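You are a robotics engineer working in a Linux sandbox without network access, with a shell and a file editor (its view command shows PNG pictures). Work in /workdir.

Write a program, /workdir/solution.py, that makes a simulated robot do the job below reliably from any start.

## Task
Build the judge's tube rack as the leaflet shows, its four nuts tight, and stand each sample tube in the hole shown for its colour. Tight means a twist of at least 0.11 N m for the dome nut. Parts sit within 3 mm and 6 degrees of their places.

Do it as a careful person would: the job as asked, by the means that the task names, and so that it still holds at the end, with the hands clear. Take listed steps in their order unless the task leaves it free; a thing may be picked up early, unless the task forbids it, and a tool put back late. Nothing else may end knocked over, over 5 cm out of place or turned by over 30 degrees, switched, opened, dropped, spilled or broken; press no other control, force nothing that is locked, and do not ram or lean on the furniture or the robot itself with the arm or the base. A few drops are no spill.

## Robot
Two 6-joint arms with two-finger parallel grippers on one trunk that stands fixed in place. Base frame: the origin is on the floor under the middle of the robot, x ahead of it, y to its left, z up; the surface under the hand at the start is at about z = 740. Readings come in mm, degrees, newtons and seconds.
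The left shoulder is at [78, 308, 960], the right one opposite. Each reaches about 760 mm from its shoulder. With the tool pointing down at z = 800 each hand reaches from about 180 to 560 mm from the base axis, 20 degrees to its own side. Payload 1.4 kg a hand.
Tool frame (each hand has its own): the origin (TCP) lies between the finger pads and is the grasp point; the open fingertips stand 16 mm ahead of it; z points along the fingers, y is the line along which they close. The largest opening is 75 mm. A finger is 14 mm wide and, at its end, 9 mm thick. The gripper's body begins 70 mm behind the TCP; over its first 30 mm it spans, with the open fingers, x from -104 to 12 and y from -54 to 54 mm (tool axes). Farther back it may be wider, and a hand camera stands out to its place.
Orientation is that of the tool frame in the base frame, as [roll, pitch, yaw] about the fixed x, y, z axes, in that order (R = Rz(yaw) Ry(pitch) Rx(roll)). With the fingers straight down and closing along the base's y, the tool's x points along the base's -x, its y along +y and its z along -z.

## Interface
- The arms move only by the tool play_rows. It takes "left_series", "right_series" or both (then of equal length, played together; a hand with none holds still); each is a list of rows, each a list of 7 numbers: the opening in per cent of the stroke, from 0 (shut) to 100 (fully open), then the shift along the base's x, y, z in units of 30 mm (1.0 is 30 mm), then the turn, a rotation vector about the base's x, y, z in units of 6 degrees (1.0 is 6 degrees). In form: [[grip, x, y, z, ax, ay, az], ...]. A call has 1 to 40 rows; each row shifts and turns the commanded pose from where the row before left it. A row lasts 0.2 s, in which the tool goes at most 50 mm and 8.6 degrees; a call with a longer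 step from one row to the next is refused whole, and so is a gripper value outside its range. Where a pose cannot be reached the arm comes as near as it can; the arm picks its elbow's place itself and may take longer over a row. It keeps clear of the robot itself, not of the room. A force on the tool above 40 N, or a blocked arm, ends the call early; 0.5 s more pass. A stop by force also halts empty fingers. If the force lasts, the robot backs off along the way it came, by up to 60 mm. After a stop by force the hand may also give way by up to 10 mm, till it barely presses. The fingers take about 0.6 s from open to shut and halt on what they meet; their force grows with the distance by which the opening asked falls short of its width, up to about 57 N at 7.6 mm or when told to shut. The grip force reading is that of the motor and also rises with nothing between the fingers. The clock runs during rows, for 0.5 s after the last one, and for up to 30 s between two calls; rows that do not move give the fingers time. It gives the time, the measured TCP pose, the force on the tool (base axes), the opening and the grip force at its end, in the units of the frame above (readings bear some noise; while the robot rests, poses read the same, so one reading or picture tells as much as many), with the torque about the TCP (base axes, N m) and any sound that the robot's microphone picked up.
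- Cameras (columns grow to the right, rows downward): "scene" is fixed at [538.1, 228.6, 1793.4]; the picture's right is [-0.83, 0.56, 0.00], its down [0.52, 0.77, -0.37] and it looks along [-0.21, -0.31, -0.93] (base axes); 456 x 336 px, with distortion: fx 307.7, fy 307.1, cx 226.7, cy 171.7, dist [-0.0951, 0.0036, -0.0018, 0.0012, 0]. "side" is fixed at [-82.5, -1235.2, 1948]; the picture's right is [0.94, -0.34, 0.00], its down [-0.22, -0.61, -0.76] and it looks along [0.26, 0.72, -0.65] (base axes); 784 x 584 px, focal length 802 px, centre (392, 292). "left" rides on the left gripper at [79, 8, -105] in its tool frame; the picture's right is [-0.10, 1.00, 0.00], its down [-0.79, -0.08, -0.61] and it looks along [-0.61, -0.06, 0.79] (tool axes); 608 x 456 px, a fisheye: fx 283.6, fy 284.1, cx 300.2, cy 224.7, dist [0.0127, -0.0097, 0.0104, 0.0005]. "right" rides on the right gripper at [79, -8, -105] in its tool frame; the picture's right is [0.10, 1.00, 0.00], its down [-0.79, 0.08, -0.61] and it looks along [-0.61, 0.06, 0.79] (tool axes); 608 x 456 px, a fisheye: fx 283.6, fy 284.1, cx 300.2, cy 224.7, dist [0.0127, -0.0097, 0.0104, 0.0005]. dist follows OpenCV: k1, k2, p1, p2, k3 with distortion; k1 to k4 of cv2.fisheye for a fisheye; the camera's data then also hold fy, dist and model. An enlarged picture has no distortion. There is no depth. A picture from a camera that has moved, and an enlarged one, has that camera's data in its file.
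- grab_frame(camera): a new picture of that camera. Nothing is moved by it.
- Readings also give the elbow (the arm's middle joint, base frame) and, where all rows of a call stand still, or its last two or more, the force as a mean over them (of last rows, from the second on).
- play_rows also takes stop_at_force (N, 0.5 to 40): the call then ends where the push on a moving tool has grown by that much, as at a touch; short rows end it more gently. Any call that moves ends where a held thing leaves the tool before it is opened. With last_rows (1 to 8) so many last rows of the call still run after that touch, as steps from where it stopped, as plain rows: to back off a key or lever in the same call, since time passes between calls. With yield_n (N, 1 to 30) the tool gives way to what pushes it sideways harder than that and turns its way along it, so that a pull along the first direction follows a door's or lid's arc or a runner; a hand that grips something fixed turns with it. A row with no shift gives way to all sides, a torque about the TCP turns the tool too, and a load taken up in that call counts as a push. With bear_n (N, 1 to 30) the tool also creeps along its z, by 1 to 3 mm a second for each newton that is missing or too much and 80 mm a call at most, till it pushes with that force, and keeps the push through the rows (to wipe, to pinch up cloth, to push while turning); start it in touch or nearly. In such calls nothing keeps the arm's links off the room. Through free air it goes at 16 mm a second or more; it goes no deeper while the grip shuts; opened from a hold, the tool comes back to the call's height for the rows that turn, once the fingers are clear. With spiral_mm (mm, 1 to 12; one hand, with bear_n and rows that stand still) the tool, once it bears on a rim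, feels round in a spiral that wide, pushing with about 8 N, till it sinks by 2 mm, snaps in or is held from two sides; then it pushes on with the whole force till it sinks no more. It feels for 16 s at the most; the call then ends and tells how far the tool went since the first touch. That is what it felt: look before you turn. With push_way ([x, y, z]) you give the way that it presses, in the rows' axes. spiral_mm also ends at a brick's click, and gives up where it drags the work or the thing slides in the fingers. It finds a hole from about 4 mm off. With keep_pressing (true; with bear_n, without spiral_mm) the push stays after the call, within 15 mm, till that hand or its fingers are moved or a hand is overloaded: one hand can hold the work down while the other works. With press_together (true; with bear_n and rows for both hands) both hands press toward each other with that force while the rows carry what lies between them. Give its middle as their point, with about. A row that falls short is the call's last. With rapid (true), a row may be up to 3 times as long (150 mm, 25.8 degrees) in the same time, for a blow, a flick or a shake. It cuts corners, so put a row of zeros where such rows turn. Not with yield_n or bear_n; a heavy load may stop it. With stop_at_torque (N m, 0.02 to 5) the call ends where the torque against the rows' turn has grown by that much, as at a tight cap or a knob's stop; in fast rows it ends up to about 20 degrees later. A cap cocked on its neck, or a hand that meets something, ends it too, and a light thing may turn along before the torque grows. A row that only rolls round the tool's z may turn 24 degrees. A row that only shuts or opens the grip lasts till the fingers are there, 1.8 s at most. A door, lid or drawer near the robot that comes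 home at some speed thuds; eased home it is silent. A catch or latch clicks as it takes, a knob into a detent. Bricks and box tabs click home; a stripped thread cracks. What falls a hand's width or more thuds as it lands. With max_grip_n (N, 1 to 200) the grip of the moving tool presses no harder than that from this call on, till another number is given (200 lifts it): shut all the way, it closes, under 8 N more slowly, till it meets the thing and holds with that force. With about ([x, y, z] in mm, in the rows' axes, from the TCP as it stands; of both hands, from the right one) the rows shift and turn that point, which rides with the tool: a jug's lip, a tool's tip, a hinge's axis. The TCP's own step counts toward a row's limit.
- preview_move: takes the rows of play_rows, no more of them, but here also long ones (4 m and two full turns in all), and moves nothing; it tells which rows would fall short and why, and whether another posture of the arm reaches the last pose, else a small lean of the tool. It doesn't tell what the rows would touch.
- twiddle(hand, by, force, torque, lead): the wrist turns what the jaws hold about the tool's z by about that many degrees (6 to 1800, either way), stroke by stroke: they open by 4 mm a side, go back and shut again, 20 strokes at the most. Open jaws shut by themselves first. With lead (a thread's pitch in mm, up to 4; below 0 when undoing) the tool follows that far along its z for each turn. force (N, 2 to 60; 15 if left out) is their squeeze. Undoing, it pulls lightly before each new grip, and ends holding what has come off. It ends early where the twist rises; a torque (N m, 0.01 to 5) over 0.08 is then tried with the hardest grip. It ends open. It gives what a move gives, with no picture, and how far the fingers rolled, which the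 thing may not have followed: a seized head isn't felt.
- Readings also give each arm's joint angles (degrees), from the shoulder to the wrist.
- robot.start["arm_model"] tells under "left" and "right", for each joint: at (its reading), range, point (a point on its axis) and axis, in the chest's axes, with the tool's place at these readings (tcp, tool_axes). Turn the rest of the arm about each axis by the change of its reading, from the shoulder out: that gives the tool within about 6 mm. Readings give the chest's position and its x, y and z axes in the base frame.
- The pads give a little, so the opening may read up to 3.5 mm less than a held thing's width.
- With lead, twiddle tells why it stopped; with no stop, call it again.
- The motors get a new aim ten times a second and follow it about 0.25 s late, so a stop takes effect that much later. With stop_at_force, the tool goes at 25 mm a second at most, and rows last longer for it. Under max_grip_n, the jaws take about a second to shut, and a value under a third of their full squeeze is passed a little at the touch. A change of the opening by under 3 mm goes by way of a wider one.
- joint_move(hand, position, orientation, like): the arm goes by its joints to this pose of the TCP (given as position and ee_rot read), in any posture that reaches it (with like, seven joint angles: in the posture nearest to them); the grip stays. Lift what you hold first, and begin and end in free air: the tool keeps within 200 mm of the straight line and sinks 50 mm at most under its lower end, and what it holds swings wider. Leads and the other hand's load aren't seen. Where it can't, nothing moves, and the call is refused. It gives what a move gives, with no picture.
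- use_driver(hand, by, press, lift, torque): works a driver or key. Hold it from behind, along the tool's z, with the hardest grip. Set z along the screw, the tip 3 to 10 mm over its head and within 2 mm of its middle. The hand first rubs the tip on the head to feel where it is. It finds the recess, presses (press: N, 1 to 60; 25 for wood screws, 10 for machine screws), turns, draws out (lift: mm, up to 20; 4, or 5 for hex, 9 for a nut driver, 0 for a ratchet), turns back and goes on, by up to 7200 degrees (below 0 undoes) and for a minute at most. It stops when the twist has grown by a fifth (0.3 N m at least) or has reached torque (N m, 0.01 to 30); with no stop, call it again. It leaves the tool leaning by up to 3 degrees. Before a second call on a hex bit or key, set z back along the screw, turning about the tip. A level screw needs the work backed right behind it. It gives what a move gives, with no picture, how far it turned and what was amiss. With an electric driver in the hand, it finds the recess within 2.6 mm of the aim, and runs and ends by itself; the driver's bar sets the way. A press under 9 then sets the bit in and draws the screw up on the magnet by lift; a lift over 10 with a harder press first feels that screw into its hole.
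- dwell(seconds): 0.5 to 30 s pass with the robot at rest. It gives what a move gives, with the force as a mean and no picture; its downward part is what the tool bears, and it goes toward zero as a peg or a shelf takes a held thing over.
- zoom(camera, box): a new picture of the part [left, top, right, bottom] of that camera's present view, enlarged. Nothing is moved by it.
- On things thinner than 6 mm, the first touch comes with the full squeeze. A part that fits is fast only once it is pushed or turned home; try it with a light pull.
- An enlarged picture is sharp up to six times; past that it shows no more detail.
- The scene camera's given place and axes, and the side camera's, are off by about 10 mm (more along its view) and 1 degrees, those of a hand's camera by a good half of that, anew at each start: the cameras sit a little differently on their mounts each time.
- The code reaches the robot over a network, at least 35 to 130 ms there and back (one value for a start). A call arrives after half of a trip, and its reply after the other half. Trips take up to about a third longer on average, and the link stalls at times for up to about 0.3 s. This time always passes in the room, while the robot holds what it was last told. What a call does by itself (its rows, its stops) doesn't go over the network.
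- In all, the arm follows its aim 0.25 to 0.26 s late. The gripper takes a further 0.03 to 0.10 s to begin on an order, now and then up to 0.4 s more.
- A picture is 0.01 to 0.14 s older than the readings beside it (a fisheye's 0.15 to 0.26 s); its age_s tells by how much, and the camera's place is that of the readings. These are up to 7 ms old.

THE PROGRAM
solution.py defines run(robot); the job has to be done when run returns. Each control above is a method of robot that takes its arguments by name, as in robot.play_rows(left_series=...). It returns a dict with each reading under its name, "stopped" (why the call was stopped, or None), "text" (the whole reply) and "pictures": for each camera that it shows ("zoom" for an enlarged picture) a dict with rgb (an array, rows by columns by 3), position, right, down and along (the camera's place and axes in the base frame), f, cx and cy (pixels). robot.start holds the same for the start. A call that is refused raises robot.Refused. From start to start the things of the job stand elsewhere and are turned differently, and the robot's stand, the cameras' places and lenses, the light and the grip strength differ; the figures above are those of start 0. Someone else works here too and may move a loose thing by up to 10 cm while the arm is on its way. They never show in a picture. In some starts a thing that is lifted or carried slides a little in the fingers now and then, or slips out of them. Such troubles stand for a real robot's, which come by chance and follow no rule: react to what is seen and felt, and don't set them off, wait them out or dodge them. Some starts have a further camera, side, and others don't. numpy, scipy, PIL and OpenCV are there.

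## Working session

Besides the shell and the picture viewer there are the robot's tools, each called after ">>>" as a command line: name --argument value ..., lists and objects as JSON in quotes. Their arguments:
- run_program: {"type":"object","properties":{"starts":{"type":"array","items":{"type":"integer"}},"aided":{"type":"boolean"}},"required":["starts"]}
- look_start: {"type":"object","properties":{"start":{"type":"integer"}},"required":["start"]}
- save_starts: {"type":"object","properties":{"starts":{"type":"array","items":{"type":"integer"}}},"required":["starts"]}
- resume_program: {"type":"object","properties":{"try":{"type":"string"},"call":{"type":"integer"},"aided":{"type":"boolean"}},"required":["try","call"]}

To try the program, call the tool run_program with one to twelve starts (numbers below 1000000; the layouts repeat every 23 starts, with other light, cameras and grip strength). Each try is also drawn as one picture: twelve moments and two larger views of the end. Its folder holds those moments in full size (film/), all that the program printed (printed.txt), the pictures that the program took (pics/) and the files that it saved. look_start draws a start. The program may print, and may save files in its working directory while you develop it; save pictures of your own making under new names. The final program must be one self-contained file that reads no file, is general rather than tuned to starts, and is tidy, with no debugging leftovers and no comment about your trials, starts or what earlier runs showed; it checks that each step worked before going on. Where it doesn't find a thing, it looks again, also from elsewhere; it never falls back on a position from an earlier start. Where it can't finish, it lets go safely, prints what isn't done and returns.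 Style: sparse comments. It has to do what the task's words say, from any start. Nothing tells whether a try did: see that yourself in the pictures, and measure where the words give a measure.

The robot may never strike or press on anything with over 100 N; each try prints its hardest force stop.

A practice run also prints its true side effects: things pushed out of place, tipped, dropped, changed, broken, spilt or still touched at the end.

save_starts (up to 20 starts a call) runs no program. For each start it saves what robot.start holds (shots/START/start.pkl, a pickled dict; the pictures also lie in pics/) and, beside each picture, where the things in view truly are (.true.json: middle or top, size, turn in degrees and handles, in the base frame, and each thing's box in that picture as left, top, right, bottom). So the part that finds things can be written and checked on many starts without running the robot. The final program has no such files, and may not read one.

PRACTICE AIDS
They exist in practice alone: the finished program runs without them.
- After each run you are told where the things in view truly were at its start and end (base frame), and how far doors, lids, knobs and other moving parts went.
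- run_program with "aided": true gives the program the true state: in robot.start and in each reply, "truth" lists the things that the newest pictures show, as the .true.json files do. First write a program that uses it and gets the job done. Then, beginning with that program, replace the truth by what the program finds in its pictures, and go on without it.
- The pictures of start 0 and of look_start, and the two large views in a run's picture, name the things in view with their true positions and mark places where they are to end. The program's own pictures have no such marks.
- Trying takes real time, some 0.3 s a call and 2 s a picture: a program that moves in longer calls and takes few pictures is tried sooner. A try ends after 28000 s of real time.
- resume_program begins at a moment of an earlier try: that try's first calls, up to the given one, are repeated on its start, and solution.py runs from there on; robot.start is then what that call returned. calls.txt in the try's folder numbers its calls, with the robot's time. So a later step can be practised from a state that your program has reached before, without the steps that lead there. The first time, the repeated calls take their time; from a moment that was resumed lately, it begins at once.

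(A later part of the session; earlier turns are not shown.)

```bash
cd /workdir; cat src/i_work.py
```

```text
# ---------------------------------------------------------------- looking round

VIEWS = {  # x, y, z, heading, lean, roll
    "left": [(340, 140, 950, 50, -15, 20), (270, 160, 960, -15, 25, -20), (250, -50, 925, 0, 25, -5),
             (470, -90, 955, 0, 35, -30), (530, 50, 930, 10, 30, 15), (460, 80, 985, -60, 25, 0),
             (500, 180, 945, -35, 50, 30), (550, 70, 940, -60, 40, 35), (390, 320, 965, -90, -20, 25),
             (530, 440, 955, -30, 20, 15), (490, 430, 925, -45, 40, 5), (330, 460, 965, -65, 5, 15),
             (320, 460, 960, -35, 25, 30), (230, 460, 945, -20, 40, -5)],
    "right": [(470, -330, 935, 65, 35, 25), (360, -470, 950, 30, 50, -15), (440, -470, 930, 65, 15, -5),
              (470, -310, 930, 85, -20, -30), (420, -190, 940, 90, 25, -20), (510, -260, 940, 75, 40, -5),
              (510, -320, 1000, 55, 35, -35), (560, -140, 940, 65, 45, -30), (490, 40, 950, 25, 30, 30),
              (420, 40, 955, -10, 30, -35), (380, 30, 1020, 30, 25, 10), (360, 10, 935, 55, 45, 15),
              (260, 30, 945, -5, 30, -25), (270, -110, 935, 0, 30, 15)]}


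def parking(hand):
    return frame((270, 470 * hand.side, 990), facing(hand.side * 30 * DEG))


def look_round(hand, offset):
    pictures = []
    for view in VIEWS[hand.name]:
        with contextlib.suppress(Trouble):
            hand.swing([hand.joints(frame(view[:3] + offset, facing(*np.array(view[3:]) * DEG)))], still=3)
            pictures.append(hand.look())
    hand.swing([hand.joints(parking(hand))])
    return pictures


def locate_resting(picture, pose, outline, reach, play=1.0):
    """Fits the outline of a thing that rests on level ground, whose height is known within some play."""
    ground = frame(pose[:3, 3])
    score, moved = locate(picture, [ground], moved_outline(outline, inv(ground) @ pose), reach, (4, 4, play, 0.1, 0.1, 15), ground)
    return score, moved @ inv(ground) @ pose


def search_part(picture, place, kind, lying):
    """How well a kind of part that rests near a place explains a close look, and in which pose."""
    half, reach = EZ * SIZES[kind][0] / 2, 17 if lying and kind == "long" else 9
    poses = [shifted(pose, place) for pose in resting_poses(kind, lying)]
    trials = [slide(picture, [pose], OUTLINES[kind], reach, round(0.4 * picture.scale(place), 1)) for pose in poses]
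    found = []
    for pose, _ in sorted(trials, key=lambda trial: -trial[1])[:3]:
        middle = picture.at_height(picture.project(apply(pose, half)), apply(poses[0], half)[2])
        found.append(locate_resting(picture, shifted(pose, middle - apply(pose, half)), OUTLINES[kind], 1))
    return best_of(found)


def examine_part(picture, part, scene):
    """Tells from a close look what a small part is and how it rests."""
    grounds = {scene.ground(point) for point in corners(frame(part.middle), 9, 9)}
    found = []
    for lying in (part.lying, not part.lying):
        for z, kind in itertools.product(grounds, SMALL):
            place = picture.at_height(picture.project(np.r_[part.middle[:2], scene.ground(part.middle)]), z)
            score, pose = search_part(picture, place, kind, lying)
            found.append((score + 0.06 * (kind != "short") - 0.05 * lying, kind, pose, z))
        score, kind, pose, z = best_of(found)
        if score > 0.76:
            break
    if score < 0.62:
        raise Lost("a small part is not where it was")
    part.kind, part.pose, part.ground = kind, pose, z
    part.settle()


def find_stray(picture, kind, foot, scene):
    """A small part that stands on the rack beside a rod's foot, or None."""
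    _, pose = best_of(vote([picture], shifted(pose, foot), OUTLINES[kind], 22) for pose in resting_poses(kind, False))
    score, pose = locate_resting(picture, pose, OUTLINES[kind], 1)
    if score < 0.62 or norm(pose[:3, 3] - foot) < 7 or not covers_place(scene.rack.pose, 74, 29, pose[:3, 3]):
        return None
    stray = Thing(kind, pose)
    stray.ground, stray.examined = scene.ground(stray.place), True
    return stray


def examine_tube(picture, tube):
    score, pose = locate_resting(tube.channel(picture), tube.pose, tube.outline, 8, 2.5)
    if score < 0.35:
        raise Lost("a tube is not where it was")
    tube.pose = pose


def examine_slab(picture, slab):
    """Measures anew where the rack or a loose plate is. A faint match counts only close to where it was."""
    resting = flat((*slab.place[:2], BASE_TOP if slab.kind == "base" else slab.place[2]), yaw_of(slab.pose))
    deeper = unit(slab.place - picture.pose[:3, 3])

    def search(reach, poses):
        return locate(picture, poses, slab.outline, reach, (3 * reach, 3 * reach, 3, 0.7, 0.7, reach), resting)

    found = [search(4, [shifted(resting, deeper * depth)]) for depth in (0, -4, 4, -9, 9)]
    if best_of(found)[0] < 0.68:
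        found += [search(20, [shifted(resting @ flat((0, 0, 0), (a + b) * DEG), deeper * depth) for b in (-4, 0, 4)])
                  for a in (0, -12, 12) for depth in (0, -12, 12)]
    found = [(score, pose) for score, pose in found
             if score > 0.55 or score > 0.35 and np.all(np.less(apart(pose, resting), (6, 2.5 * DEG)))]
    if not found:
        raise Lost(f"the {slab.kind} is not where it was")
    slab.pose = best_of((score - 0.1 * (apart(pose, resting)[0] > 8), pose) for score, pose in found)[1]


def examine_again(picture, thing, eye):
    """Settles the place of a thing that was just seen from elsewhere, which left its distance in doubt."""
    axes = frame(thing.middle, Rotation.align_vectors([unit(thing.middle - eye)], [EZ])[0].as_matrix())
    outline = moved_outline(thing.outline, inv(axes) @ thing.pose)
    score, moved = locate(thing.channel(picture), [axes], outline, 3, (1.2, 1.2, 3, 0.3, 0.3, 0.3), axes)
    if score < 0.2:
        raise Lost(f"a {thing.kind} is no longer where it was")
    if score > 0.55 and apart(moved, axes)[0] < 6:
        thing.pose = moved @ inv(axes) @ thing.pose


def examine_held(picture, thing, held):
    """Measures how a thing sits in the fingers, along which it may have slid. Returns its pose in the tool's axes, or None."""
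    view, deeper = thing.channel(picture), unit(held[:3, 3] - picture.hand.model.mount[:3, 3])
    spread = (2, 2, 1.5, 2, 2, 1.5) if thing.kind == "plate" else (1.5, 1.5, 1.5, 1.2, 1.2, 8)
    pinched = apply(inv(held), EZ * 11)

    def search(pitch, shifts, reach):
        trials = [picture.tool @ frame(EZ * 11 + shift, turn(EY * pitch * DEG)) @ frame(-EZ * 11) @ held @ flat((0, 0, 0), a * DEG)
                  for shift in shifts for a in (0, 30)[:1 + (thing.kind == "nut")]]
        score, pose = locate(view, trials, thing.outline, reach, spread)
        pose = inv(picture.tool) @ pose
        return score * (thing.kind not in SMALL or abs(apply(pose, pinched)[1]) < 1.5), pose

    score, pose = best_of(search(0, [deeper * depth], 2) for depth in (0, -2, 2))
    if score < (0.72 if thing.kind in SMALL else 0.65) and thing.kind != "tube":
        along = [cross(EY, deeper) * shift for shift in np.arange(-7.5, 8, 1.5)]
        other, elsewhere = best_of(search(pitch, along + deeper * depth, 0.7 if thing.kind in SMALL else 3)
                                   for pitch in range(-30, 31, 6) for depth in (-5, 0, 5))
        if other > max(score + 0.08, 0.6):
            score, pose = other, elsewhere
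    return pose if score > 0.5 else None


def examine_tip(picture, tip):
    """By how much a rod's tip is off from where the rack's outline puts it."""
    score, fitted = locate(picture, [frame(tip)], tip_outline, 2.5, (1.5, 1.5, 1.5, 0.1, 0.1, 0.1), frame(tip))
    return (fitted[:3, 3] - tip) * (score > 0.5)


def examine_seat(hand, rack, part):
    """Whether a part is seen in its place on the rack, and the pose in which it is seen."""
    pose = rack.pose @ part.pose
    if part.kind == "plate":
        score, fitted = locate(mask_hand(hand.look()), [pose], part.outline, 2, (2, 2, 4, 3, 3, 1), pose)
        return score > 0.48 and abs(apply(inv(pose) @ fitted, RODS)[:, 2]).max() < 8, fitted
    picture = mask_hand(hand.zoom(apply(pose, EZ * (105 if part.kind == "tube" else SIZES[part.kind][0] / 2)), 30))
    if part.kind == "nut":
        trials = [pose @ flat(EZ * z, a * DEG) for a in range(0, 60, 10) for z in (0.5, 2.5, 4.5)]
        score, fitted = locate(picture, trials, part.outline, 1.5, (1, 1, 1.5, 2, 2, 10))
        return score > 0.5, fitted
    score, fitted = locate(part.channel(picture), [pose], part.outline, 5 if part.kind == "tube" else 2, (2, 2, 1, 1, 1, 1), pose)
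    if part.kind != "tube":
        rival, beside = vote([picture], flat(pose[:3, 3]), part.outline, 15)
        if norm(beside[:3, 3] - pose[:3, 3]) > 6.5 and locate_resting(picture, beside, part.outline, 1)[0] > score + 0.08:
            return False, beside
    return score > 0.45, fitted


# ---------------------------------------------------------------- picking and placing

def clear_above(hand, M, relief, opening, load=None, least=0):
    """The lowest pose above a given one that has room all round, or else the highest in reach."""
    found = M
    for height in range(10, 260, 10):
        cost, q = posture_cost(hand, shifted(M, EZ * height))
        if cost == np.inf:
            break
        found = shifted(M, EZ * height)
        if height >= least and clearance(hand, q, relief, opening, load, found) == MARGINS[0]:
            break
    return found


def short_of(hand, M):
    return hand.tool[2, 3] - M[2, 3]


PECKS = [[(0, 0), (1.5, 0), (-1.5, 0), (3, 0), (-3, 0)],  # toward the camera, and across
         [(0, 0), (0, 1.5), (0, -1.5), (2, 0), (-2, 0)],
         [(0, 0), (2, 2), (-2, -2), (2, -2), (-2, 2)]]


class Spanner:
    """A hand that stands over a nut to turn it, between a first and a last heading."""
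    SIXTH, HEIGHT = 60 * DEG, 4

    def __init__(self, hand, nut, foot, flats, first, last):
        self.hand, self.nut, self.foot, self.last = hand, nut, foot, last
        self.heading, self.lead = first - (first - flats) % self.SIXTH, np.zeros(3)

    def pose(self, heading, height=HEIGHT):
        return nut_grip(self.foot, heading, height)

    def settle(self):
        """Lowers the open fingers round the nut, and feels for the plate with them."""
        hand = self.hand
        hand.glide(self.pose(self.heading, 25))
        hand.trim(self.pose(self.heading, 25), 1.0, 2)
        off = hand.touch(self.pose(self.heading, 0))
        if off > 7.5:
            raise Trouble("the fingers met a nut on their way down")
        self.foot = self.foot + EZ * np.clip(off, -3, 5)
        hand.glide(self.pose(self.heading), 10)

    def arc(self, opening, end, pace, push=0, **options):
        """Sets the fingers and swings to a heading, with the command pushed down beyond the nut."""
        hand = self.hand
        hand.grip = opening
        shares = eased(int(abs(end - self.heading) / (pace * DEG)) + 1)
        poses = [shifted(hand.as_read(hand.joints(self.pose(a))), self.lead - push * EZ)
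                 for a in self.heading + (end - self.heading) * shares]
        stopped = hand.play([hand.aim] + poses, 1, rapid=pace > 8, **options)
        self.heading = end + wrap(yaw_of(hand.tool) - np.pi - end - 1.5) + 1.5 if stopped else end
        self.lead *= not stopped
        return stopped

    def shift(self, heading):
        """Takes a new grip on the flats that are next to a heading, inside the swing."""
        sixths = (heading - self.heading) / self.SIXTH
        return self.arc(NUT_GAP, self.heading + self.SIXTH * np.trunc(sixths + 0.02 * np.sign(sixths)), 18)

    def stroke(self):
        """Turns the nut on with a light grip. Returns why the arm stopped, if it did."""
        start, miss = self.heading, self.hand.tool[:3, 3] - self.pose(self.heading)[:3, 3]
        push = 2 if 1.5 < self.nut.turns < 7.5 else 3.5
        stopped = self.arc(0, self.last, 8, push, max_grip_n=20, stop_at_torque=0.1)
        self.nut.turns += (start - self.heading) / (2 * np.pi)
        self.lead = np.clip(self.lead - miss / 2 * (not stopped), -6, 6)
        return stopped

    def twist(self, count):
        twists = [self.hand.twist]
        while len(twists) < count:
            self.hand.play([], 1)
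            twists.append(self.hand.twist)
        return np.mean(twists)

    def tighten(self, idle):
        """Turns the nut with the hardest grip, leaning on the rack so that it stays. Returns whether the nut got tight."""
        tight, first = False, self.heading
        self.hand.fingers(0, 200, 3)
        while not tight and self.heading - 4 * DEG > max(self.last, first - 45 * DEG):
            if self.arc(0, self.heading - 4 * DEG, 6, 7):
                raise Trouble("the arm was stopped")
            tight = self.twist(1) - idle > 0.17 and self.twist(4) - idle > 0.2
        self.arc(0, self.heading + 1.5 * DEG, 6)
        return tight


class Worker:
    def __init__(self, robot):
        self.hands = [Hand(robot, name) for name in ("left", "right")]
        self.scene, self.calibration = Scene(), Calibration(self.hands)
        self.surveys = 0
        self.hand = self.thing = self.taken = None
        self.held = self.grasped = self.gripped = None

    @property
    def load(self):
        """Points on the held thing in the tool's axes. The heavy base is given room to sag."""
        if self.thing is None:
            return None
        return apply(self.held, box_points((-82, -50, -35), (82, 37, 0), 12) if self.thing.kind == "base" else self.thing.body)

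    def carry(self, stopped=None):
        """Checks that a move ran to its end, and that what the hand held is still in it."""
        if self.thing and stopped:
            self.hand.play([], 4)
        if self.thing and self.hand.opening < self.gripped / 3:
            kind, self.thing = self.thing.kind, None
            raise Lost(f"a {kind} slipped out of the fingers")
        if stopped:
            raise Trouble("the arm was stopped")

    def above(self, hand, M, least=0):
        return clear_above(hand, M, self.scene.relief(self.thing), max(hand.grip, hand.opening), self.load, least)

    def rise(self, hand, least=0):
        self.carry(hand.glide(self.above(hand, hand.tool, least)))

    def go(self, hand, M):
        stopped = travel(hand, M, self.scene.relief(self.thing), self.load)
        self.carry(stopped or apart(hand.tool, M)[0] > (40 if self.thing is self.scene.rack else 18))

    def park(self, hand):
        if not hand.parked:
            self.rise(hand)
            self.go(hand, parking(hand))
            hand.parked = True

    def use(self, hand):
        for other in self.hands:
            if other is not hand:
                self.park(other)
        self.hand, hand.parked = hand, False

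    def survey(self):
        """Looks over the table with both hands' cameras, from a little elsewhere each time."""
        for hand in self.hands:
            if self.scene.rack:
                self.park(hand)
            hand.grip, hand.parked = STROKE, True
< truncated lines 309-324 >
        """Touches the table with the fingertips, which tells the hand's height better than pictures do."""
        hand.grounded, M = True, plan_touch(self.scene, hand)
        if M is not None:
            self.use(hand)
            hand.grip = 20
            self.go(hand, self.above(hand, M, 30))
            self.carry(hand.glide(shifted(M, EZ * 12)))
            hand.trim(shifted(M, EZ * 12), 1.0, 2)
            off = hand.touch(M)
            self.rise(hand, 30)
            hand.model.lower(off * (-4.5 < off < 7))

    def view(self, point):
        hand, M = plan_view(self.scene, self.hands, point)
        self.use(hand)
        hand.grip = 50
        self.go(hand, M)
        hand.play([], 1)
        return hand

    def look_out(self, hand, slab, M):
        """Takes the hand to where it has a good view of a slab, near a given pose."""
        relief, opening = self.scene.relief(self.thing), max(hand.grip, hand.opening)
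        self.go(hand, plan_lookout(hand, M, slab, relief, opening, self.load))
        self.carry(hand.play([], 1))

    def picture_of(self, hand, thing):
        if thing.kind not in SIZES:
            return mask_hand(hand.look(), self.load)
        return mask_hand(hand.zoom(apply(thing.pose, EZ * 105), 30) if thing.kind == "tube" else hand.zoom(thing.middle, 38))

    def examine(self, hand, thing):
        """Measures where a thing is. Returns the place from which it was seen."""
        picture = self.picture_of(hand, thing)
        try:
            if thing.kind in SMALL:
                examine_part(picture, thing, self.scene)
            else:
                (examine_tube if thing.kind == "tube" else examine_slab)(picture, thing)
        except Lost:
            self.scene.dismiss(thing)
            raise
        thing.examined = True
        return picture.pose[:3, 3]

    def reach_for(self, plan):
        """Brings the open fingers round a thing. Returns its pose, or None if a closer look calls for another plan."""
        thing, hand, hold = plan.thing, plan.hand, plan.hold
        self.use(hand)
        hand.grip, before = plan.pick.opening, copy.copy(thing)
        over = self.above(hand, plan.pick.pose @ hold.tool, 60)
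        if thing.kind == "plate":
            self.look_out(hand, thing, over)
        else:
            self.go(hand, over)
            hand.play([], 1)
        eye = self.examine(hand, thing)
        if not thing.much_like(before):
            return None
        near = [pose for pose in alike(thing) if apart(pose, plan.pick.pose)[1] < 32 * DEG]
        pose = best_stance(hand, hold.tool, near, self.scene.relief(thing), [hand.grip]).pose
        if pose is None:
            return None
        spin, over = inv(thing.pose) @ pose, shifted(pose @ hold.tool, over[:3, 3] - (plan.pick.pose @ hold.tool)[:3, 3])
        if apart(hand.tool, over)[0] > 20:
            self.go(hand, over)
        self.carry(hand.glide(over, still=0))
        self.carry(hand.glide(shifted(pose @ hold.tool, EZ * 22), still=3))
        examine_again(self.picture_of(hand, thing), thing, eye)
        grasp = thing.pose @ spin @ hold.tool
        hand.trim(shifted(grasp, EZ * 22), 1.0)
        self.carry(hand.onward(grasp, still=2))
        hand.trim(grasp, 1.0, 1)
        if short_of(hand, grasp) > 3.8:
            raise Trouble("the fingers met something on their way down")
        return thing.pose @ spin

    def pick(self, plan):
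        """Picks a thing up. Returns False if a closer look calls for another plan."""
        thing, hand, hold = plan.thing, plan.hand, plan.hold
        pose = self.reach_for(plan)
        if pose is None:
            return False
        for _ in range(3):
            self.held = inv(hand.tool) @ pose
            if not hand.fingers(0, hold.force):
                break
            hand.glide(shifted(hand.tool, EZ))
        if not max(-3.8, -hold.width / 2) < hand.opening - hold.width < 3 + 2 * hold.rough:
            hand.fingers(plan.pick.opening)
            raise Trouble(f"the fingers missed the {thing.kind}")
        if thing.kind in SIZES:
            self.held[1, 3] = inv(hold.tool)[1, 3]
        if thing.kind in SMALL:
            resting = hand.tool @ self.held
            resting[2, 3] = thing.ground + thing.lying * SIZES[thing.kind][1]
            self.held = inv(hand.tool) @ resting
        self.thing, self.taken, self.grasped, self.gripped = thing, plan, self.held, hand.opening
        plan.pick.pose = pose
        self.scene.loose = [other for other in self.scene.loose if other is not thing]
        self.rise(hand, 20)
        return True

    def drag(self, plan):
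        """Draws a far part nearer. A tall one is only tipped over, since it would be shot away by pressing."""
        thing, hand = plan.thing, plan.hand
        self.use(hand)
        hand.grip = 30
        self.go(hand, self.above(hand, plan.pick.pose, 30))
        hand.play([], 1)
        self.examine(hand, thing)
        plan = plan_drag(self.scene, [hand], thing)
        if not plan.hand:
            raise Trouble(f"a {thing.kind} is out of reach")
        start, pull = plan.pick.pose, (plan.end.pose - plan.pick.pose)[:3, 3]
        self.go(hand, shifted(start, EZ * 30))
        hand.fingers(0, 10)
        self.carry(hand.glide(shifted(start, EZ * 10), 15, 2))
        hand.trim(shifted(start, EZ * 8), 2, 1)
        self.scene.loose.remove(thing)
        self.carry(hand.line(shifted(hand.aim, -EZ * (short_of(hand, start) + 7)), 6, 2))
        if thing.kind == "long" and not thing.lying:
            self.carry(hand.line(shifted(hand.aim, EZ * (hand.reading - hand.aim)[2, 3]), 6, 1))
        self.carry(hand.line(shifted(hand.aim, pull), 8, 2))
        self.rise(hand, 50)

    def let_go(self, opening):
        self.hand.fingers(opening)
        thing, self.thing = self.thing, None
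        return thing

    def measure_held(self, picture):
        held = examine_held(picture, self.thing, self.held)
        if held is not None:
            self.held = held
        elif self.thing.kind != "tube" and self.thing.tries < 3:
            raise Trouble(f"the {self.thing.kind} does not sit well in the fingers")

    def depth_shift(self, seated, goal):
        """Pictures leave distances in doubt, but a part that has not slid has a known height. Returns the shift that this calls for."""
        tool, sight = seated @ inv(self.held), unit(self.held[:3, 3] - self.hand.model.mount[:3, 3])
        if goal.kind not in SMALL or norm(cross((self.held - self.grasped)[:3, 3], sight)) > 2.8:
            return np.zeros(3)
        ray, lacking = tool[:3, :3] @ sight, BASE_TOP + goal.local[2, 3] - (tool @ self.grasped)[2, 3]
        return ray * np.clip(lacking * ray[2] / (ray[2] ** 2 + 0.16), -5, 5)

    def hover(self, goal, spin, height):
        """Brings the held thing over the rack, measuring both. Returns the pose that it is to have on its seat."""
        hand, rack, kind = self.hand, self.scene.rack, goal.kind

        def aim():
            return shifted(goal.pose @ spin @ inv(self.held), EZ * height)

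        if kind == "plate":
            self.rise(hand)
            self.look_out(hand, rack, self.above(hand, aim()))
            eye = self.examine(hand, rack)
        if apart(hand.tool, aim())[0] > 25:
            self.go(hand, self.above(hand, aim()))
        for _ in range(3):
            self.carry(hand.glide(aim(), still=2))
            hand.trim(aim(), 1.5, 1)
            self.carry(hand.play([], 1))
            picture, off = mask_hand(hand.look()), np.zeros(3)
            if kind == "plate":
                examine_again(mask_hand(copy.copy(picture), self.load), rack, eye)
            else:
                examine_slab(mask_hand(picture, self.load), rack)
                along, radius = (105, 25) if kind == "tube" else (SIZES[kind][0] / 2 - 8, SIZES[kind][0] / 2 + 18)
                picture = mask_hand(hand.zoom(apply(hand.tool @ self.held, EZ * along), radius))
            self.measure_held(picture)
            if kind in SMALL:
                off = examine_tip(mask_hand(picture, self.load), apply(rack.pose, np.r_[goal.local[:2, 3], ROD_TIP]))
            if np.all(np.less(apart(hand.tool, shifted(aim(), off)), (6, 4 * DEG))):
                break
        seated = shifted(goal.pose @ spin, off)
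        return shifted(seated, self.depth_shift(seated, goal))

    def peck(self, mouth, depth):
        """Presses down lightly past a pose of the tool. Returns how far above it the tool stays, and how far aside."""
        self.hand.trim(shifted(mouth, EZ * 3.5), 0.7)
        self.carry(self.hand.onward(shifted(mouth, -EZ * depth), 5, 3))
        return short_of(self.hand, mouth), norm((self.hand.tool - mouth)[:2, 3])

    def bottoms_out(self):
        """Whether the held thing stays up when it is pressed harder."""
        hand, aim, before = self.hand, self.hand.aim, self.hand.tool
        self.carry(hand.onward(shifted(before, -5 * EZ), 5, 3))
        sunk = -short_of(hand, before)
        self.carry(hand.line(aim, 5, 1))
        return sunk < 1.8

    def seek(self, goal, spin):
        """Pecks about the held thing's way in till it enters. Returns the pose that it is to have on its seat.

        A nut enters only a little, so the height of the rod's tip is first felt with its rim.
        """
        hand, kind, nut = self.hand, goal.kind, goal.kind == "nut"
        for side, offsets in zip((1, -1, 1), PECKS):
            centre, heights = self.hover(goal, spin, goal.entry + 14), []
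            across = unit(hand.tool[:3, 1] * (1, 1, 0)) * {"tube": 3, "plate": 1.5}.get(kind, 1)
            for x, y in [(0, 4.5 * side)] + offsets + [(0, 0)] if nut else offsets:
                pose = shifted(centre, x * cross(EZ, across) + y * across)
                mouth = shifted(pose @ inv(self.held), EZ * goal.entry)
                height, aside = self.peck(mouth, 7 if nut else 9)
                heights.append(height)
                if kind == "tube" and height < -5.5:
                    return centre
                if aside < 4.5 and (1.7 < max(heights) - height < 4.8 and self.bottoms_out() if nut else height < -5.5):
                    return pose
                self.carry(hand.glide(shifted(mouth, EZ * max(4, height + 3)), 10))
        raise Trouble(f"the {kind} does not go in")

    def lower(self, seated):
        """Lowers the held thing till the tool has a pose, and shifts it a little where it sticks."""
        hand = self.hand
        for aside in (0, 1.5, -1.5):
            stopped = hand.onward(shifted(seated, (aside, aside, 0)), 10, 2)
            self.carry()
            if not stopped and short_of(hand, seated) < 6:
                return
            hand.glide(shifted(seated, EZ * (short_of(hand, seated) + 4)), 10)

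    def thread_on(self, goal, end):
        """Takes the held thing over a rod or into a hole of the rack, and lets go. If it slips, it may be there all the same."""
        hand, rack = self.hand, self.scene.rack
        part = Thing(goal.kind, goal.local, self.thing.colour)
        try:
            pose = self.seek(goal, inv(goal.pose) @ end.pose)
            if goal.kind != "nut":
                self.lower(shifted(pose @ inv(self.held), EZ * (end.drop + 1)))
            self.let_go(end.opening)
        finally:
            if self.thing is None:
                rack.parts.append(part)
        self.rise(hand, 30)
        if part.kind == "plate":
            self.look_out(hand, rack, hand.tool)
        hand.play([], 1)
        part.examined = examine_seat(hand, rack, part)[0]

    def set_down(self, pose, drop, opening):
        """Sets the held thing down in a pose."""
        hand = self.hand
        end = shifted(pose @ inv(self.held), EZ * (drop - 0.5))
        self.go(hand, self.above(hand, end, 15))
        self.carry(hand.glide(shifted(end, EZ * 12), 15, 2))
        if self.thing.kind == "base":
            self.carry(hand.glide(end, 10, 2))
        else:
            hand.trim(shifted(end, EZ * 12), 1.5, 1)
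            hand.onward(end, 6, 2)
        thing = self.let_go(opening)
        thing.pose, thing.ground = pose, None
        if thing.kind != "base":
            self.scene.loose.append(thing)
        self.rise(hand, 50)
        if thing.kind == "plate":
            self.look_out(hand, thing, hand.tool)
        hand.play([], 1)
        self.examine(hand, thing)

    def confirm(self, part):
        """Looks at a part of the rack from elsewhere, and strikes it off if it is not there."""
        rack = self.scene.rack
        hand = self.view(apply(rack.pose, part.place + EZ * (SIZES[part.kind][0] if part.kind in SIZES else 0)))
        picture, bare = mask_hand(hand.look()), copy.copy(rack)
        bare.parts = [other for other in rack.parts if other is not part]
        try:
            examine_slab(picture, rack)
        except Lost:
            rack.examined = False
            examine_slab(picture, bare)
            rack.pose, rack.examined = bare.pose, True
        part.examined = examine_seat(hand, rack, part)[0]
        if not part.examined:
            rack.parts = bare.parts
            foot = apply(rack.pose, np.r_[part.place[:2], rack.decks[-1]])
            stray = part.kind in SMALL and find_stray(mask_hand(hand.zoom(foot, 40)), part.kind, foot, self.scene)
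            if not stray:
                raise Lost(f"a {part.kind} is not in its place")
            self.scene.loose.append(stray)

    def screw_down(self, nut):
        """Turns a nut stroke by stroke till it seats, and tightens it."""
        rack = self.scene.rack
        hand, first, last = plan_strokes(self.scene, self.hands, nut)
        if hand is None:
            raise Trouble("no hand can turn a nut")
        self.use(hand)
        hand.grip = NUT_GAP
        self.go(hand, self.above(hand, nut_grip(apply(rack.pose, nut.place), first, 4), 30))
        hand.play([], 1)
        self.examine(hand, rack)
        nut.examined, pose = examine_seat(hand, rack, nut)
        if not nut.examined:
            raise Trouble("a nut is not seen on its rod")
        spanner = Spanner(hand, nut, apply(rack.pose, nut.place), yaw_of(pose), first, last)
        spanner.settle()
        idle, stops, most = [0.03], 0, nut.turns + 9
        for _ in range(60):
            stops = stops + 1 if spanner.stroke() else 0
            if not 12 < hand.opening < 18:
                nut.examined = False
                raise Trouble("the fingers missed the nut")
            idle += [hand.twist] * (not stops)
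            self.carry(spanner.shift(first))
            if stops and (nut.turns > 4.5 or stops > 2):
                nut.tight = spanner.tighten(np.median(idle))
                self.carry(spanner.shift(spanner.heading if nut.tight else first))
            if nut.tight or nut.turns > most:
                break
        if not nut.tight:
            raise Trouble("a nut does not seat")
        self.rise(hand, 30)
        hand.play([], 1)
        self.examine(hand, rack)
```

```bash
cd /workdir; cat src/g_scene.py src/j_job.py; cat dev/go.py dev/x_run.py
```

```text
# ---------------------------------------------------------------- the scene

STEPS = [("short", RODS), ("plate", [EZ * 18]), ("long", RODS + EZ * 18), ("plate", [EZ * 60]),
         ("nut", RODS + EZ * 60), ("tube", HOLES)]


def crosses_slab(camera, points, z):
    """Whether the line of sight to each point meets a slab of the rack at that height, and whether before the point."""
    t = (z - camera[2]) / np.where(points[:, 2] == camera[2], 1e-6, points[:, 2] - camera[2])
    hit = camera + t[:, None] * (points - camera)
    return (abs(hit[:, 0]) < 75) & (abs(hit[:, 1]) < 30) & (t > 0), t < 1


def covers_place(pose, x, y, place):
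    return np.all(abs(apply(inv(pose), place)[:2]) < (x, y))


class Rack(Thing):
    """The base, with the parts built onto it posed in its own axes."""

    def __init__(self, pose):
        super().__init__("base", pose)
        self.parts = []

    @property
    def decks(self):
        return [0.0] + [part.place[2] for part in self.parts if part.kind == "plate"]

    def settle(self):
        self.pose = flat((*self.place[:2], BASE_TOP), yaw_of(self.pose))

    def empty(self, kind, seats):
        return [seat for seat in seats if not any(part.kind == kind and norm(part.place - seat) < 1 for part in self.parts)]

    def open_seats(self):
        """The kind of part that comes next, and the places that still lack one, in the handiest order."""
        for kind, seats in STEPS:
            outward = 1 if kind == "nut" else -1
            seats = sorted(self.empty(kind, seats), key=lambda seat: abs(seat[0]) * 10 + outward * apply(self.pose, seat)[0])
            if seats:
                return kind, seats
        return None, []

    def bare_from(self, rod):
        return max([0] + [part.points[:, 2].max() for part in self.parts
                          if part.kind == "plate" or norm((part.place - rod)[:2]) < 1])

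    def outline(self, camera):
        rows = [label_outline(camera)]
        rows += [side_edges(camera, rod, 2.45, self.bare_from(rod) + 2, ROD_TIP - 2, 0, 5) for rod in RODS
                 if self.bare_from(rod) < ROD_TIP - 6]
        rows += [side_edges(camera, part.place, 6, 2, 36, 0, 6) for part in self.parts if part.kind == "long"]
        rows = np.vstack(rows)
        for z in self.decks[1:]:
            rows = rows[~np.all(crosses_slab(camera, rows[:, :3], z), 0)]
        for deck in self.decks:
            rim = moved_outline(lambda eye: slab_outline(eye, 4 if deck else 8), frame(EZ * deck))(camera)
            rim = rim[(rim[:, 1] > -28) | (abs(rim[:, 0]) > 42) | (deck > 0)]
            for z in set(self.decks) - {deck}:
                rim = rim[~crosses_slab(camera, rim[:, :3], z)[0]]
            rows = np.vstack([rows, rim])
        return rows

    def raise_on(self, relief, without, spared):
        """Draws the rack into a relief, but for some of its parts and the rod at a spared place."""
        relief.block(corners(self.pose, 74, 29), BASE_TOP + self.decks[-1])
        relief.block(apply(self.pose, grid((-30, 30), (-43, -29), (0,))), BASE_TOP - 2)
        for rod in RODS:
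            if spared is None or norm((rod - spared)[:2]) > 1:
                relief.post(apply(self.pose, rod), 2.5, BASE_TOP + ROD_TIP)
        for part in self.parts:
            if part not in without:
                relief.block(apply(self.pose, part.points), BASE_TOP + part.points[:, 2].max())


class Scene:
    """What is known of the table."""

    def __init__(self):
        self.board = self.leaflet = self.rack = self.colours = self.table = None
        self.stand, self.block, self.loose, self.leads, self.blanks = [], [], [], [], []

    def wanted(self, kind):
        return COUNTS[kind] - sum(part.kind == kind for part in self.rack.parts)

    def lacking(self, *kinds):
        """How many things of these kinds are neither on the rack nor known to lie about."""
        return sum(map(self.wanted, kinds)) - sum(thing.kind in kinds for thing in self.loose)

    def dismiss(self, thing):
        """Forgets a thing that a close look did not bear out."""
        thing.examined = False
        self.loose = [other for other in self.loose if other is not thing]
        self.blanks.append(thing.middle)

    def dismissed(self, thing):
        return any(norm((thing.middle - blank)[:2]) < 8 for blank in self.blanks)

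    def ground(self, place):
        if covers_place(self.rack.pose, 74, 29, place):
            return BASE_TOP + self.rack.decks[-1]
        return BOARD_TOP if self.board and covers_place(self.board.pose, 75, 100, place) else TABLE

    def relief(self, *without, spared=None):
        relief = Relief()
        if self.board:
            relief.block(corners(self.board.pose, 75, 100), BOARD_TOP)
            for peg in PEGS:
                relief.post(apply(self.board.pose, peg), 1.5, BOARD_TOP + 11)
        if self.leaflet is not None:
            for depth in range(0, 140, 7):
                relief.block(apply(self.leaflet, grid((depth - 2, 200), (-218, 218), (0,))), TABLE + 10 + 2.2 * depth)
        for points in self.stand + self.block + [thing.points for thing in self.loose if thing not in without]:
            relief.block(points, points[:, 2].max())
        if self.rack and self.rack not in without:
            self.rack.raise_on(relief, without, spared)
        return relief

    def covers(self):
        """The corners of what hides the table."""
        hiding = [thing.points for thing in self.loose + [self.rack] if thing.kind in ("base", "plate", "tube")]
        hiding += [apply(self.rack.pose, part.points) for part in self.rack.parts]
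        hiding += [apply(self.rack.pose, grid((-32, 32), (-45, -29), (-11, -2)))]
        return hiding + [np.vstack(pieces) for pieces in (self.stand, self.block) if pieces]

    def note_stand(self, plates):
        if len(plates) == 2 and abs(norm(plates[0].place - plates[1].place) - 90) < 8:
            middle = frame((plates[0].place + plates[1].place) / 2, plates[0].pose[:3, :3])
            self.stand = [apply(middle, grid(x, y, z)) for x, y, z in (
                ((-55, -41), (-83, 83), (-18, -4)), ((41, 55), (-83, 83), (-18, -4)), ((-41, 41), (-8, 8), (-18, -12)))]

    def note_block(self, tubes):
        if len(tubes) == 6:
            middle, sides, angle = cv2.minAreaRect(np.float32([tube.place[:2] for tube in tubes]))
            if max(sides) < 115:
                x, y = np.array(sides) / 2 + 25
                self.block = [apply(flat((*middle, TABLE), angle * DEG), grid((-x, x), (-y, y), (0, 42)))]

    def take_in_slabs(self, pictures):
        """Finds the board, the base and the loose plates. Returns them."""
        view, count = mosaic(pictures, level(750))
        allowed = table_top(view) & (count > 1)
        self.board = find_board(view) or self.board
        slabs = find_slabs(view, allowed)
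        if self.rack:
            self.find_rack(pictures, slabs, allowed)
        else:
            self.rack = next((Rack(slab.pose) for slab in slabs if slab.kind == "base"), None)
            if not self.rack:
                return []
            self.rack.examined = True
        plates = [slab for slab in slabs if slab.kind == "plate" and norm(slab.place - self.rack.place) > 50]
        plates = plates[:self.wanted("plate")]
        for plate in plates:
            heights = [frame((*plate.place[:2], z), plate.pose[:3, :3]) for z in (PLATE_TOP, self.ground(plate.place) + 4)]
            plate.pose = best_of(vote(best_views(pictures, plate.place, 6), pose, slab_outline, 8) for pose in heights)[1]
        self.loose = plates + [thing for thing in self.loose if thing.kind in SMALL and thing.examined]
        return [mark for mark in (self.board, self.rack) if mark] + plates

    def find_rack(self, pictures, slabs, allowed):
        """Finds the rack again. With parts on it, it is taken not to have turned round."""
        rack, poses = self.rack, [slab.pose for slab in slabs if slab.kind == "base"]
        if rack.parts:
            tops = find_slabs(mosaic(pictures, level(BASE_TOP + rack.decks[-1] - 1))[0], allowed)
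            poses = [flat((*top.place[:2], BASE_TOP), yaw_of(rack.pose) + wrap(yaw_of(top.pose) - yaw_of(rack.pose), np.pi))
                     for top in tops]
        poses = [pose @ flat((0, 0, 0), a * DEG) for pose in poses for a in (-2, 0, 2)] + [rack.pose]
        score, pose = best_of(vote(best_views(pictures, pose[:3, 3], 5), pose, rack.outline, 6) for pose in poses)
        rack.examined = score > 0.4
        if rack.examined:
            rack.pose = pose

    def take_in_rest(self, pictures):
        view = mosaic(pictures, level(TABLE + 1))[0]
        if not self.colours:
            self.leaflet = find_leaflet(view)
            if self.leaflet is None:
                return
        self.table = table_top(view) & ~region(apply(self.leaflet, grid((-6, 300), (-220, 220), (0,))))
        known = [thing for thing in self.loose if thing.kind in SMALL]
        self.loose = [thing for thing in self.loose if thing.kind == "plate"]
        self.note_stand(self.loose)
        self.take_in_tubes(pictures)
        if not self.colours_agree():
            self.colours = read_map(pictures, self.leaflet) or self.colours
        self.leads = []
        if self.lacking(*SMALL):
            self.take_in_parts(pictures, known)

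    def take_in_tubes(self, pictures):
        placed = [apply(self.rack.pose, part.place) for part in self.rack.parts if part.kind == "tube"]
        tubes = [tube for tube in find_tubes(pictures, self.leaflet) if tube.score > 0.3 + 0.25 * self.dismissed(tube)
                 and all(norm(tube.place - place) > 17 for place in placed)][:self.wanted("tube")]
        self.note_block(tubes)
        self.loose += tubes

    def colours_agree(self):
        """Whether the tubes that stand about are those that the leaflet shows for the empty holes."""
        empty = self.rack.empty("tube", HOLES)
        return self.colours and sorted(map(self.colour_for, empty)) == sorted(t.colour for t in self.loose if t.kind == "tube")

    def colour_for(self, hole):
        return self.colours[norm(HOLES - hole, axis=1).argmin()]

    def take_in_parts(self, pictures, known):
        """Finds spacers and nuts. Those that are not clearly seen, nor known from a close look, are kept as leads."""
        rack, views = self.rack, covered(pictures, self.covers())
        table = self.table & ~region(corners(rack.pose, 76, 31))
        if self.board:
            board, pegs = self.board.pose, [region(corners(self.board.pose @ frame(peg), 6, 6)) for peg in PEGS]
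            parts = find_parts(views, TABLE, table & ~region(corners(board, 75, 100)))
            parts += find_parts(views, BOARD_TOP, region(corners(board, 73, 98)) & ~np.any(pegs, 0))
        else:
            parts = find_parts(views, TABLE, table)
        if rack.parts:
            rods = [region(corners(rack.pose @ frame(rod), 6, 6)) for rod in RODS]
            parts += find_parts(pictures, BASE_TOP + rack.decks[-1], region(corners(rack.pose, 71, 26)) & ~np.any(rods, 0), True)
        for part in parts:
            part.score -= 0.25 * (not self.on_table(part.place[None], 25)[0]) + 0.2 * self.dismissed(part)
        found = [thing for thing in known if any(norm((thing.middle - part.place)[:2]) < 12 for part in parts)]
        for part in sorted(parts, key=lambda part: -part.score):
            if all(norm((other.points - part.place)[:, :2], axis=1).min() > 8.5 for other in found):
                found.append(part)
        count = self.lacking(*SMALL)
        self.loose += [part for part in found[:count] if part.examined or part.score > 0.68]
        self.leads = [part for part in found[:count + 6] if part not in self.loose]

    def on_table(self, points, margin):
        inside = cv2.distanceTransform(np.uint8(np.pad(self.table, 1)), cv2.DIST_L2, 3)[1:-1, 1:-1] * CELL
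        return map_values(inside, points) > margin


# ---------------------------------------------------------------- the job

NAMES = {"short": "short spacers", "long": "long spacers", "plate": "plates", "nut": "tight nuts", "tube": "tubes"}


class Job(Worker):
    def __init__(self, robot):
        super().__init__(robot)
        self.robot = robot
        self.stale, self.sited, self.troubled = True, False, False

    def wanted_pairs(self):
        """The loose things that could go onto the rack next, each with its seat."""
        kind, seats = self.scene.rack.open_seats()
        things = sorted((thing for thing in self.scene.loose if thing.kind == kind), key=lambda thing: thing.place[0])
        return [(thing, seat) for seat in seats for thing in things if kind != "tube" or thing.colour == self.scene.colour_for(seat)]

    def inspect(self, part):
        """Looks closely at a small part of doubtful kind, or at something that may be one."""
        scene = self.scene
        scene.leads = [lead for lead in scene.leads if lead is not part]
        try:
            self.examine(self.view(part.middle), part)
        except Lost:
            return scene.dismiss(part)
        taken = [other.middle for other in scene.loose] + list(apply(scene.rack.pose, RODS))
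        if norm((taken - part.middle)[:, :2], axis=1).min() > 7:
            scene.loose.append(part)

    def search_for(self, kind):
        """Looks for a part that is needed among those that were taken for another kind."""
        scene = self.scene
        doubtful = [thing for thing in scene.loose if thing.kind in SMALL and not thing.examined]
        doubtful.sort(key=lambda thing: (scene.lacking(thing.kind) >= 0, thing.score))
        if kind not in SMALL or not doubtful + scene.leads:
            raise Lost(f"no {kind} is to be had")
        self.inspect((doubtful + scene.leads)[0])

    def move(self, plan):
        plan.thing.tries += 1
        if plan.thing.tries > 6 and plan.thing is not self.scene.rack:
            self.scene.dismiss(plan.thing)
            raise Lost(f"a {plan.thing.kind} cannot be brought to its place")
        if plan.goal is None:
            self.stale = True
            return self.drag(plan)
        picked = self.pick(plan)
        if picked and plan.goal.on_rack:
            self.thread_on(plan.goal, plan.end)
        elif picked:
            self.set_down(plan.end.pose, plan.end.drop, plan.end.opening)
        return picked

    def add(self, kind):
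        """Makes a move toward getting a part of a kind onto the rack."""
        known = kind != "tube" or self.scene.colours_agree()
        plan = plan_part(self.scene, self.hands, self.wanted_pairs()) if known else Plan()
        if plan.hand:
            self.move(plan)
        else:
            self.search_for(kind)

    def look_over(self):
        self.survey()
        scene = self.scene
        if not (scene.rack and scene.rack.examined and scene.colours):
            raise Lost("the base or the leaflet is not to be seen")
        self.stale = False

    def advance(self):
        """Does the next thing that is to be done. Returns False if nothing is left."""
        scene, rack = self.scene, self.scene.rack
        unsure = [part for part in rack.parts if not part.examined] if rack and rack.examined else []
        for thing in scene.loose + [rack] * bool(rack):
            thing.settle()
        if unsure:
            self.confirm(unsure[0])
        elif self.stale:
            self.look_over()
        elif not all(hand.grounded for hand in self.hands):
            self.feel_table(next(hand for hand in self.hands if not hand.grounded))
        elif scene.lacking(*SMALL) > 0 and scene.leads:
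            self.inspect(scene.leads[0])
        elif not self.sited:
            plan = plan_site(scene, self.hands)
            self.sited = not plan.hand or rack.tries > 3 or self.move(plan)
        elif any(part.kind == "nut" and not part.tight for part in rack.parts):
            self.screw_down(next(part for part in rack.parts if part.kind == "nut" and not part.tight))
        elif not rack.open_seats()[1]:
            return False
        else:
            self.add(rack.open_seats()[0])
        return True

    def put_aside(self):
        """Sets the held thing down: a small part on a free spot if one can be reached, all else where it came from."""
        thing, taken = self.thing, self.taken
        for spot in free_spots(self.scene, self.hands, thing) if thing.kind in SMALL else ():
            end = Goal(self.scene, thing, spot).stance(self.hand, inv(self.held), self.gripped + 1, taken.hold.rough)
            if end.pose is not None:
                return self.set_down(end.pose, end.drop, end.opening)
        self.set_down(taken.pick.pose, 1.5, taken.pick.opening)

    def recover(self):
        """Frees the hand after a step that went wrong, and makes it prefer other postures."""
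        hand = self.hand
        if hand and not hand.parked:
            hand.shunned.append((hand.q, 1.0))
            if not self.thing and hand.grip == 0:
                hand.fingers(hand.opening + 9)
            self.rise(hand, 20)
        if self.thing:
            self.put_aside()
        self.troubled = False

    def progress(self):
        return sum(part.examined + part.tight for part in self.scene.rack.parts) if self.scene.rack else 0

    def work(self):
        """Goes on till all is done, or till setbacks pile up without progress."""
        setbacks, most = [], 0
        while setbacks.count(most) < 10 and len(setbacks) < 40:
            try:
                if self.troubled:
                    self.recover()
                elif not self.advance():
                    break
            except (Trouble, self.robot.Refused) as trouble:
                print("Setback:", trouble)
                self.troubled, self.stale = True, self.stale or isinstance(trouble, Lost)
                setbacks.append(most)
            most = max(most, self.progress())

    def finish(self):
        """Leaves both hands empty and clear, and tells what is not done."""
        if self.troubled:
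            with contextlib.suppress(Trouble):
                self.recover()
        if self.thing:
            height = apply(self.hand.tool, self.load)[:, 2].min() - TABLE
            with contextlib.suppress(Trouble):
                self.hand.glide(shifted(self.hand.tool, -EZ * height), stop_at_force=12)
            self.let_go(self.taken.pick.opening)
        for hand in self.hands:
            with contextlib.suppress(Trouble):
                self.park(hand)
        parts = self.scene.rack.parts if self.scene.rack else []
        for kind, name in NAMES.items():
            done = sum(part.kind == kind and part.examined and (part.tight or kind != "nut") for part in parts)
            if done < COUNTS[kind]:
                print(f"Not done: {COUNTS[kind] - done} of the {name}")


def run(robot):
    job = Job(robot)
    job.work()
    job.finish()
"""go.py [survey | RUN STEP]: builds the logging solution; prints the call to resume from."""
import sys,os,re,subprocess
os.chdir('/workdir'); a=sys.argv[1:]; res=None
if a==['survey']: res='survey'
elif a:
    res=f'/workdir/runs/{a[0]}/c{a[1]}.pkl'; log=open(f'runs/{a[0]}/log.txt').read()
    m=re.search(rf'STEP {a[1]} calls (\d+)',log)
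    if m:
        base=re.search(r'BASE = (\d+)',open(f'runs/{a[0]}/solution.py').read()); call=int(base.group(1))+int(m.group(1))
    else: call=int(a[2])
    print('resume',a[0],'call',call)
open('dev/x_head.py','w').write(f'RESUME = {res!r}\nBASE = {call if len(a)>1 else 60 if a else 0}\n')
subprocess.run('python3 dev/build.py dev/x_head.py dev/x_common.py dev/x_dev.py dev/x_run.py '+os.environ.get("X",""),shell=True)
LIMIT, TROUBLES, SURVEYS, SHORT = 110, 14, 7, False
class _Robot:
    def __init__(s, r): s._r, s.start, s.Refused, s.n = r, r.start, r.Refused, 0; s.seen = {}
    def __getattr__(s, k):
        f = getattr(s._r, k)
        def call(**a):
            s.n += 1; r = f(**a)
            if 'time' in r: _now[0] = r['time']
            if k == 'play_rows':
                for l in r['text'].split('\n'):
                    if 'sound' in l or 'heard' in l or 'out of reach' in l: log('TEXT', l[:200])
            if r.get('truth') and 'pictures' in r and k != 'play_rows':
                pickle.dump((_now[0], r['truth']), open('truth.pkl', 'ab'))
            return r
        return call
def _lean(M): return np.degrees(np.arccos(-M[2, 2]))
_move, _advance, _recover, _take_in = Job.move, Job.advance, Job.recover, Job.take_in
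def _mv(self, p):
    if p.goal is None:
        log('PLAN drag', p.thing.kind, 'lying' * bool(p.thing.lying), p.thing.place.round(), p.hand.name, 'lean %.0f' % _lean(p.pick.pose)); return _move(self, p)
    log('PLAN', p.thing.kind, p.thing.colour or '', 'lying' * bool(p.thing.lying), p.thing.place.round(), p.hand.name, 'lean %.0f' % _lean(p.hold.tool), 'rough' * p.hold.rough, 'cost %.1f' % p.cost, '->', 'rack' * p.goal.on_rack, p.goal.local[:3, 3].round(), 'drop', p.end.drop)
    return _move(self, p)
_k = [0]
_t0 = time.time(); _troubles = [0]
class _Quit(BaseException): pass
def _limit(self):
    if time.time() - _t0 > LIMIT * 60 or _troubles[0] > TROUBLES or self.surveys > SURVEYS: raise _Quit()
def _adv(self):
    _k[0] += 1; checkpoint(self, 'c%d' % _k[0]); log('STEP', _k[0], 'calls', _robot[0].n, 'parts', len(self.scene.rack.parts) if self.scene.rack else None, 'wall %.0f' % (time.time() - _t0))
    _limit(self)
    try: return _advance(self)
    except (Trouble, self.robot.Refused): raise
    except Exception:
        log('CRASH', traceback.format_exc()); raise Trouble('crash')
def _rec(self):
    _limit(self); return _recover(self)
_print = print
def print(*a, **k):
    if a and a[0] == 'Setback:':
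        t = a[1]; _troubles[0] += 1
        log('TROUBLE', type(t).__name__, t, '@', '>'.join(f.name for f in traceback.extract_tb(t.__traceback__) if f.name[0] != '_'))
    _print(*a, **k)
_lower = ArmModel.lower
def _lw(self, by): log('LOWER %.1f' % by); _lower(self, by)
ArmModel.lower = _lw
_shift, _peck = Job.depth_shift, Job.peck
def _ds(self, seated, goal):
    d = _shift(self, seated, goal); tool = seated @ inv(self.held); sight = unit(self.held[:3, 3] - self.hand.model.mount[:3, 3])
    log('AIM', goal.kind, 'lacking %.1f' % (BASE_TOP + goal.local[2, 3] - (tool @ self.grasped)[2, 3]), 'slid %.1f' % norm(cross((self.held - self.grasped)[:3, 3], sight)), 'along %.1f' % ((self.held - self.grasped)[:3, 3] @ sight), 'rayz %.2f' % (tool[2, :3] @ sight), d.round(1))
    return d
def _pk(self, mouth, depth):
    r = _peck(self, mouth, depth); log('PECK', self.thing.kind, '%.1f aside %.1f' % r); return r
Job.depth_shift, Job.peck = _ds, _pk
def _ti(self, pics):
    _take_in(self, pics); sc = self.scene
    log('SURVEY', [p.number for p in pics[:1] if hasattr(p, 'number')], sc.rack and (sc.rack.examined, sc.rack.place.round(), round(yaw_of(sc.rack.pose) / DEG)), sc.colours, ' '.join('%s%.0f(%.0f,%.0f)' % (t.kind[0], 100 * t.score, *t.place[:2]) for t in sc.loose), '|', ' '.join('%s%.0f(%.0f,%.0f)' % (t.kind[0], 100 * t.score, *t.place[:2]) for t in sc.leads))
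Job.move, Job.advance, Job.recover, Job.take_in = _mv, _adv, _rec, _ti
def run(robot):
    robot = _robot[0] = _Robot(robot)
    if RESUME == 'survey': job = from_survey(robot, Job, START); job.stale = False
    elif RESUME: job = restore(robot, RESUME); upgrade(job, robot)
    else: job = Job(robot)
    if SHORT and START % 2: STEPS[4] = ('nut', RODS[1:3] + EZ * 60)
    try: job.work(); job.finish()
    except _Quit: log('QUIT'); print('quit')
    except Exception: log('CRASH', traceback.format_exc()); print('crash')
    log('END calls', robot.n, 'cpu %.0f' % time.process_time(), 'wall %.0f' % (time.time() - _t0))
def upgrade(job, robot):
    job.__class__ = Job; fresh = Job(robot); fresh.stale = False; fresh.sited = True
    for o, f in [(job, fresh), (job.scene, fresh.scene)] + list(zip(job.hands, fresh.hands)) + [(t, Thing('short', np.eye(4))) for t in job.scene.loose + job.scene.leads + ([job.scene.rack] + job.scene.rack.parts if job.scene.rack else [])]:
        for k, v in f.__dict__.items(): o.__dict__.setdefault(k, v)
    if job.scene.table is None: job.scene.table = getattr(job.scene, 'area', None)
```

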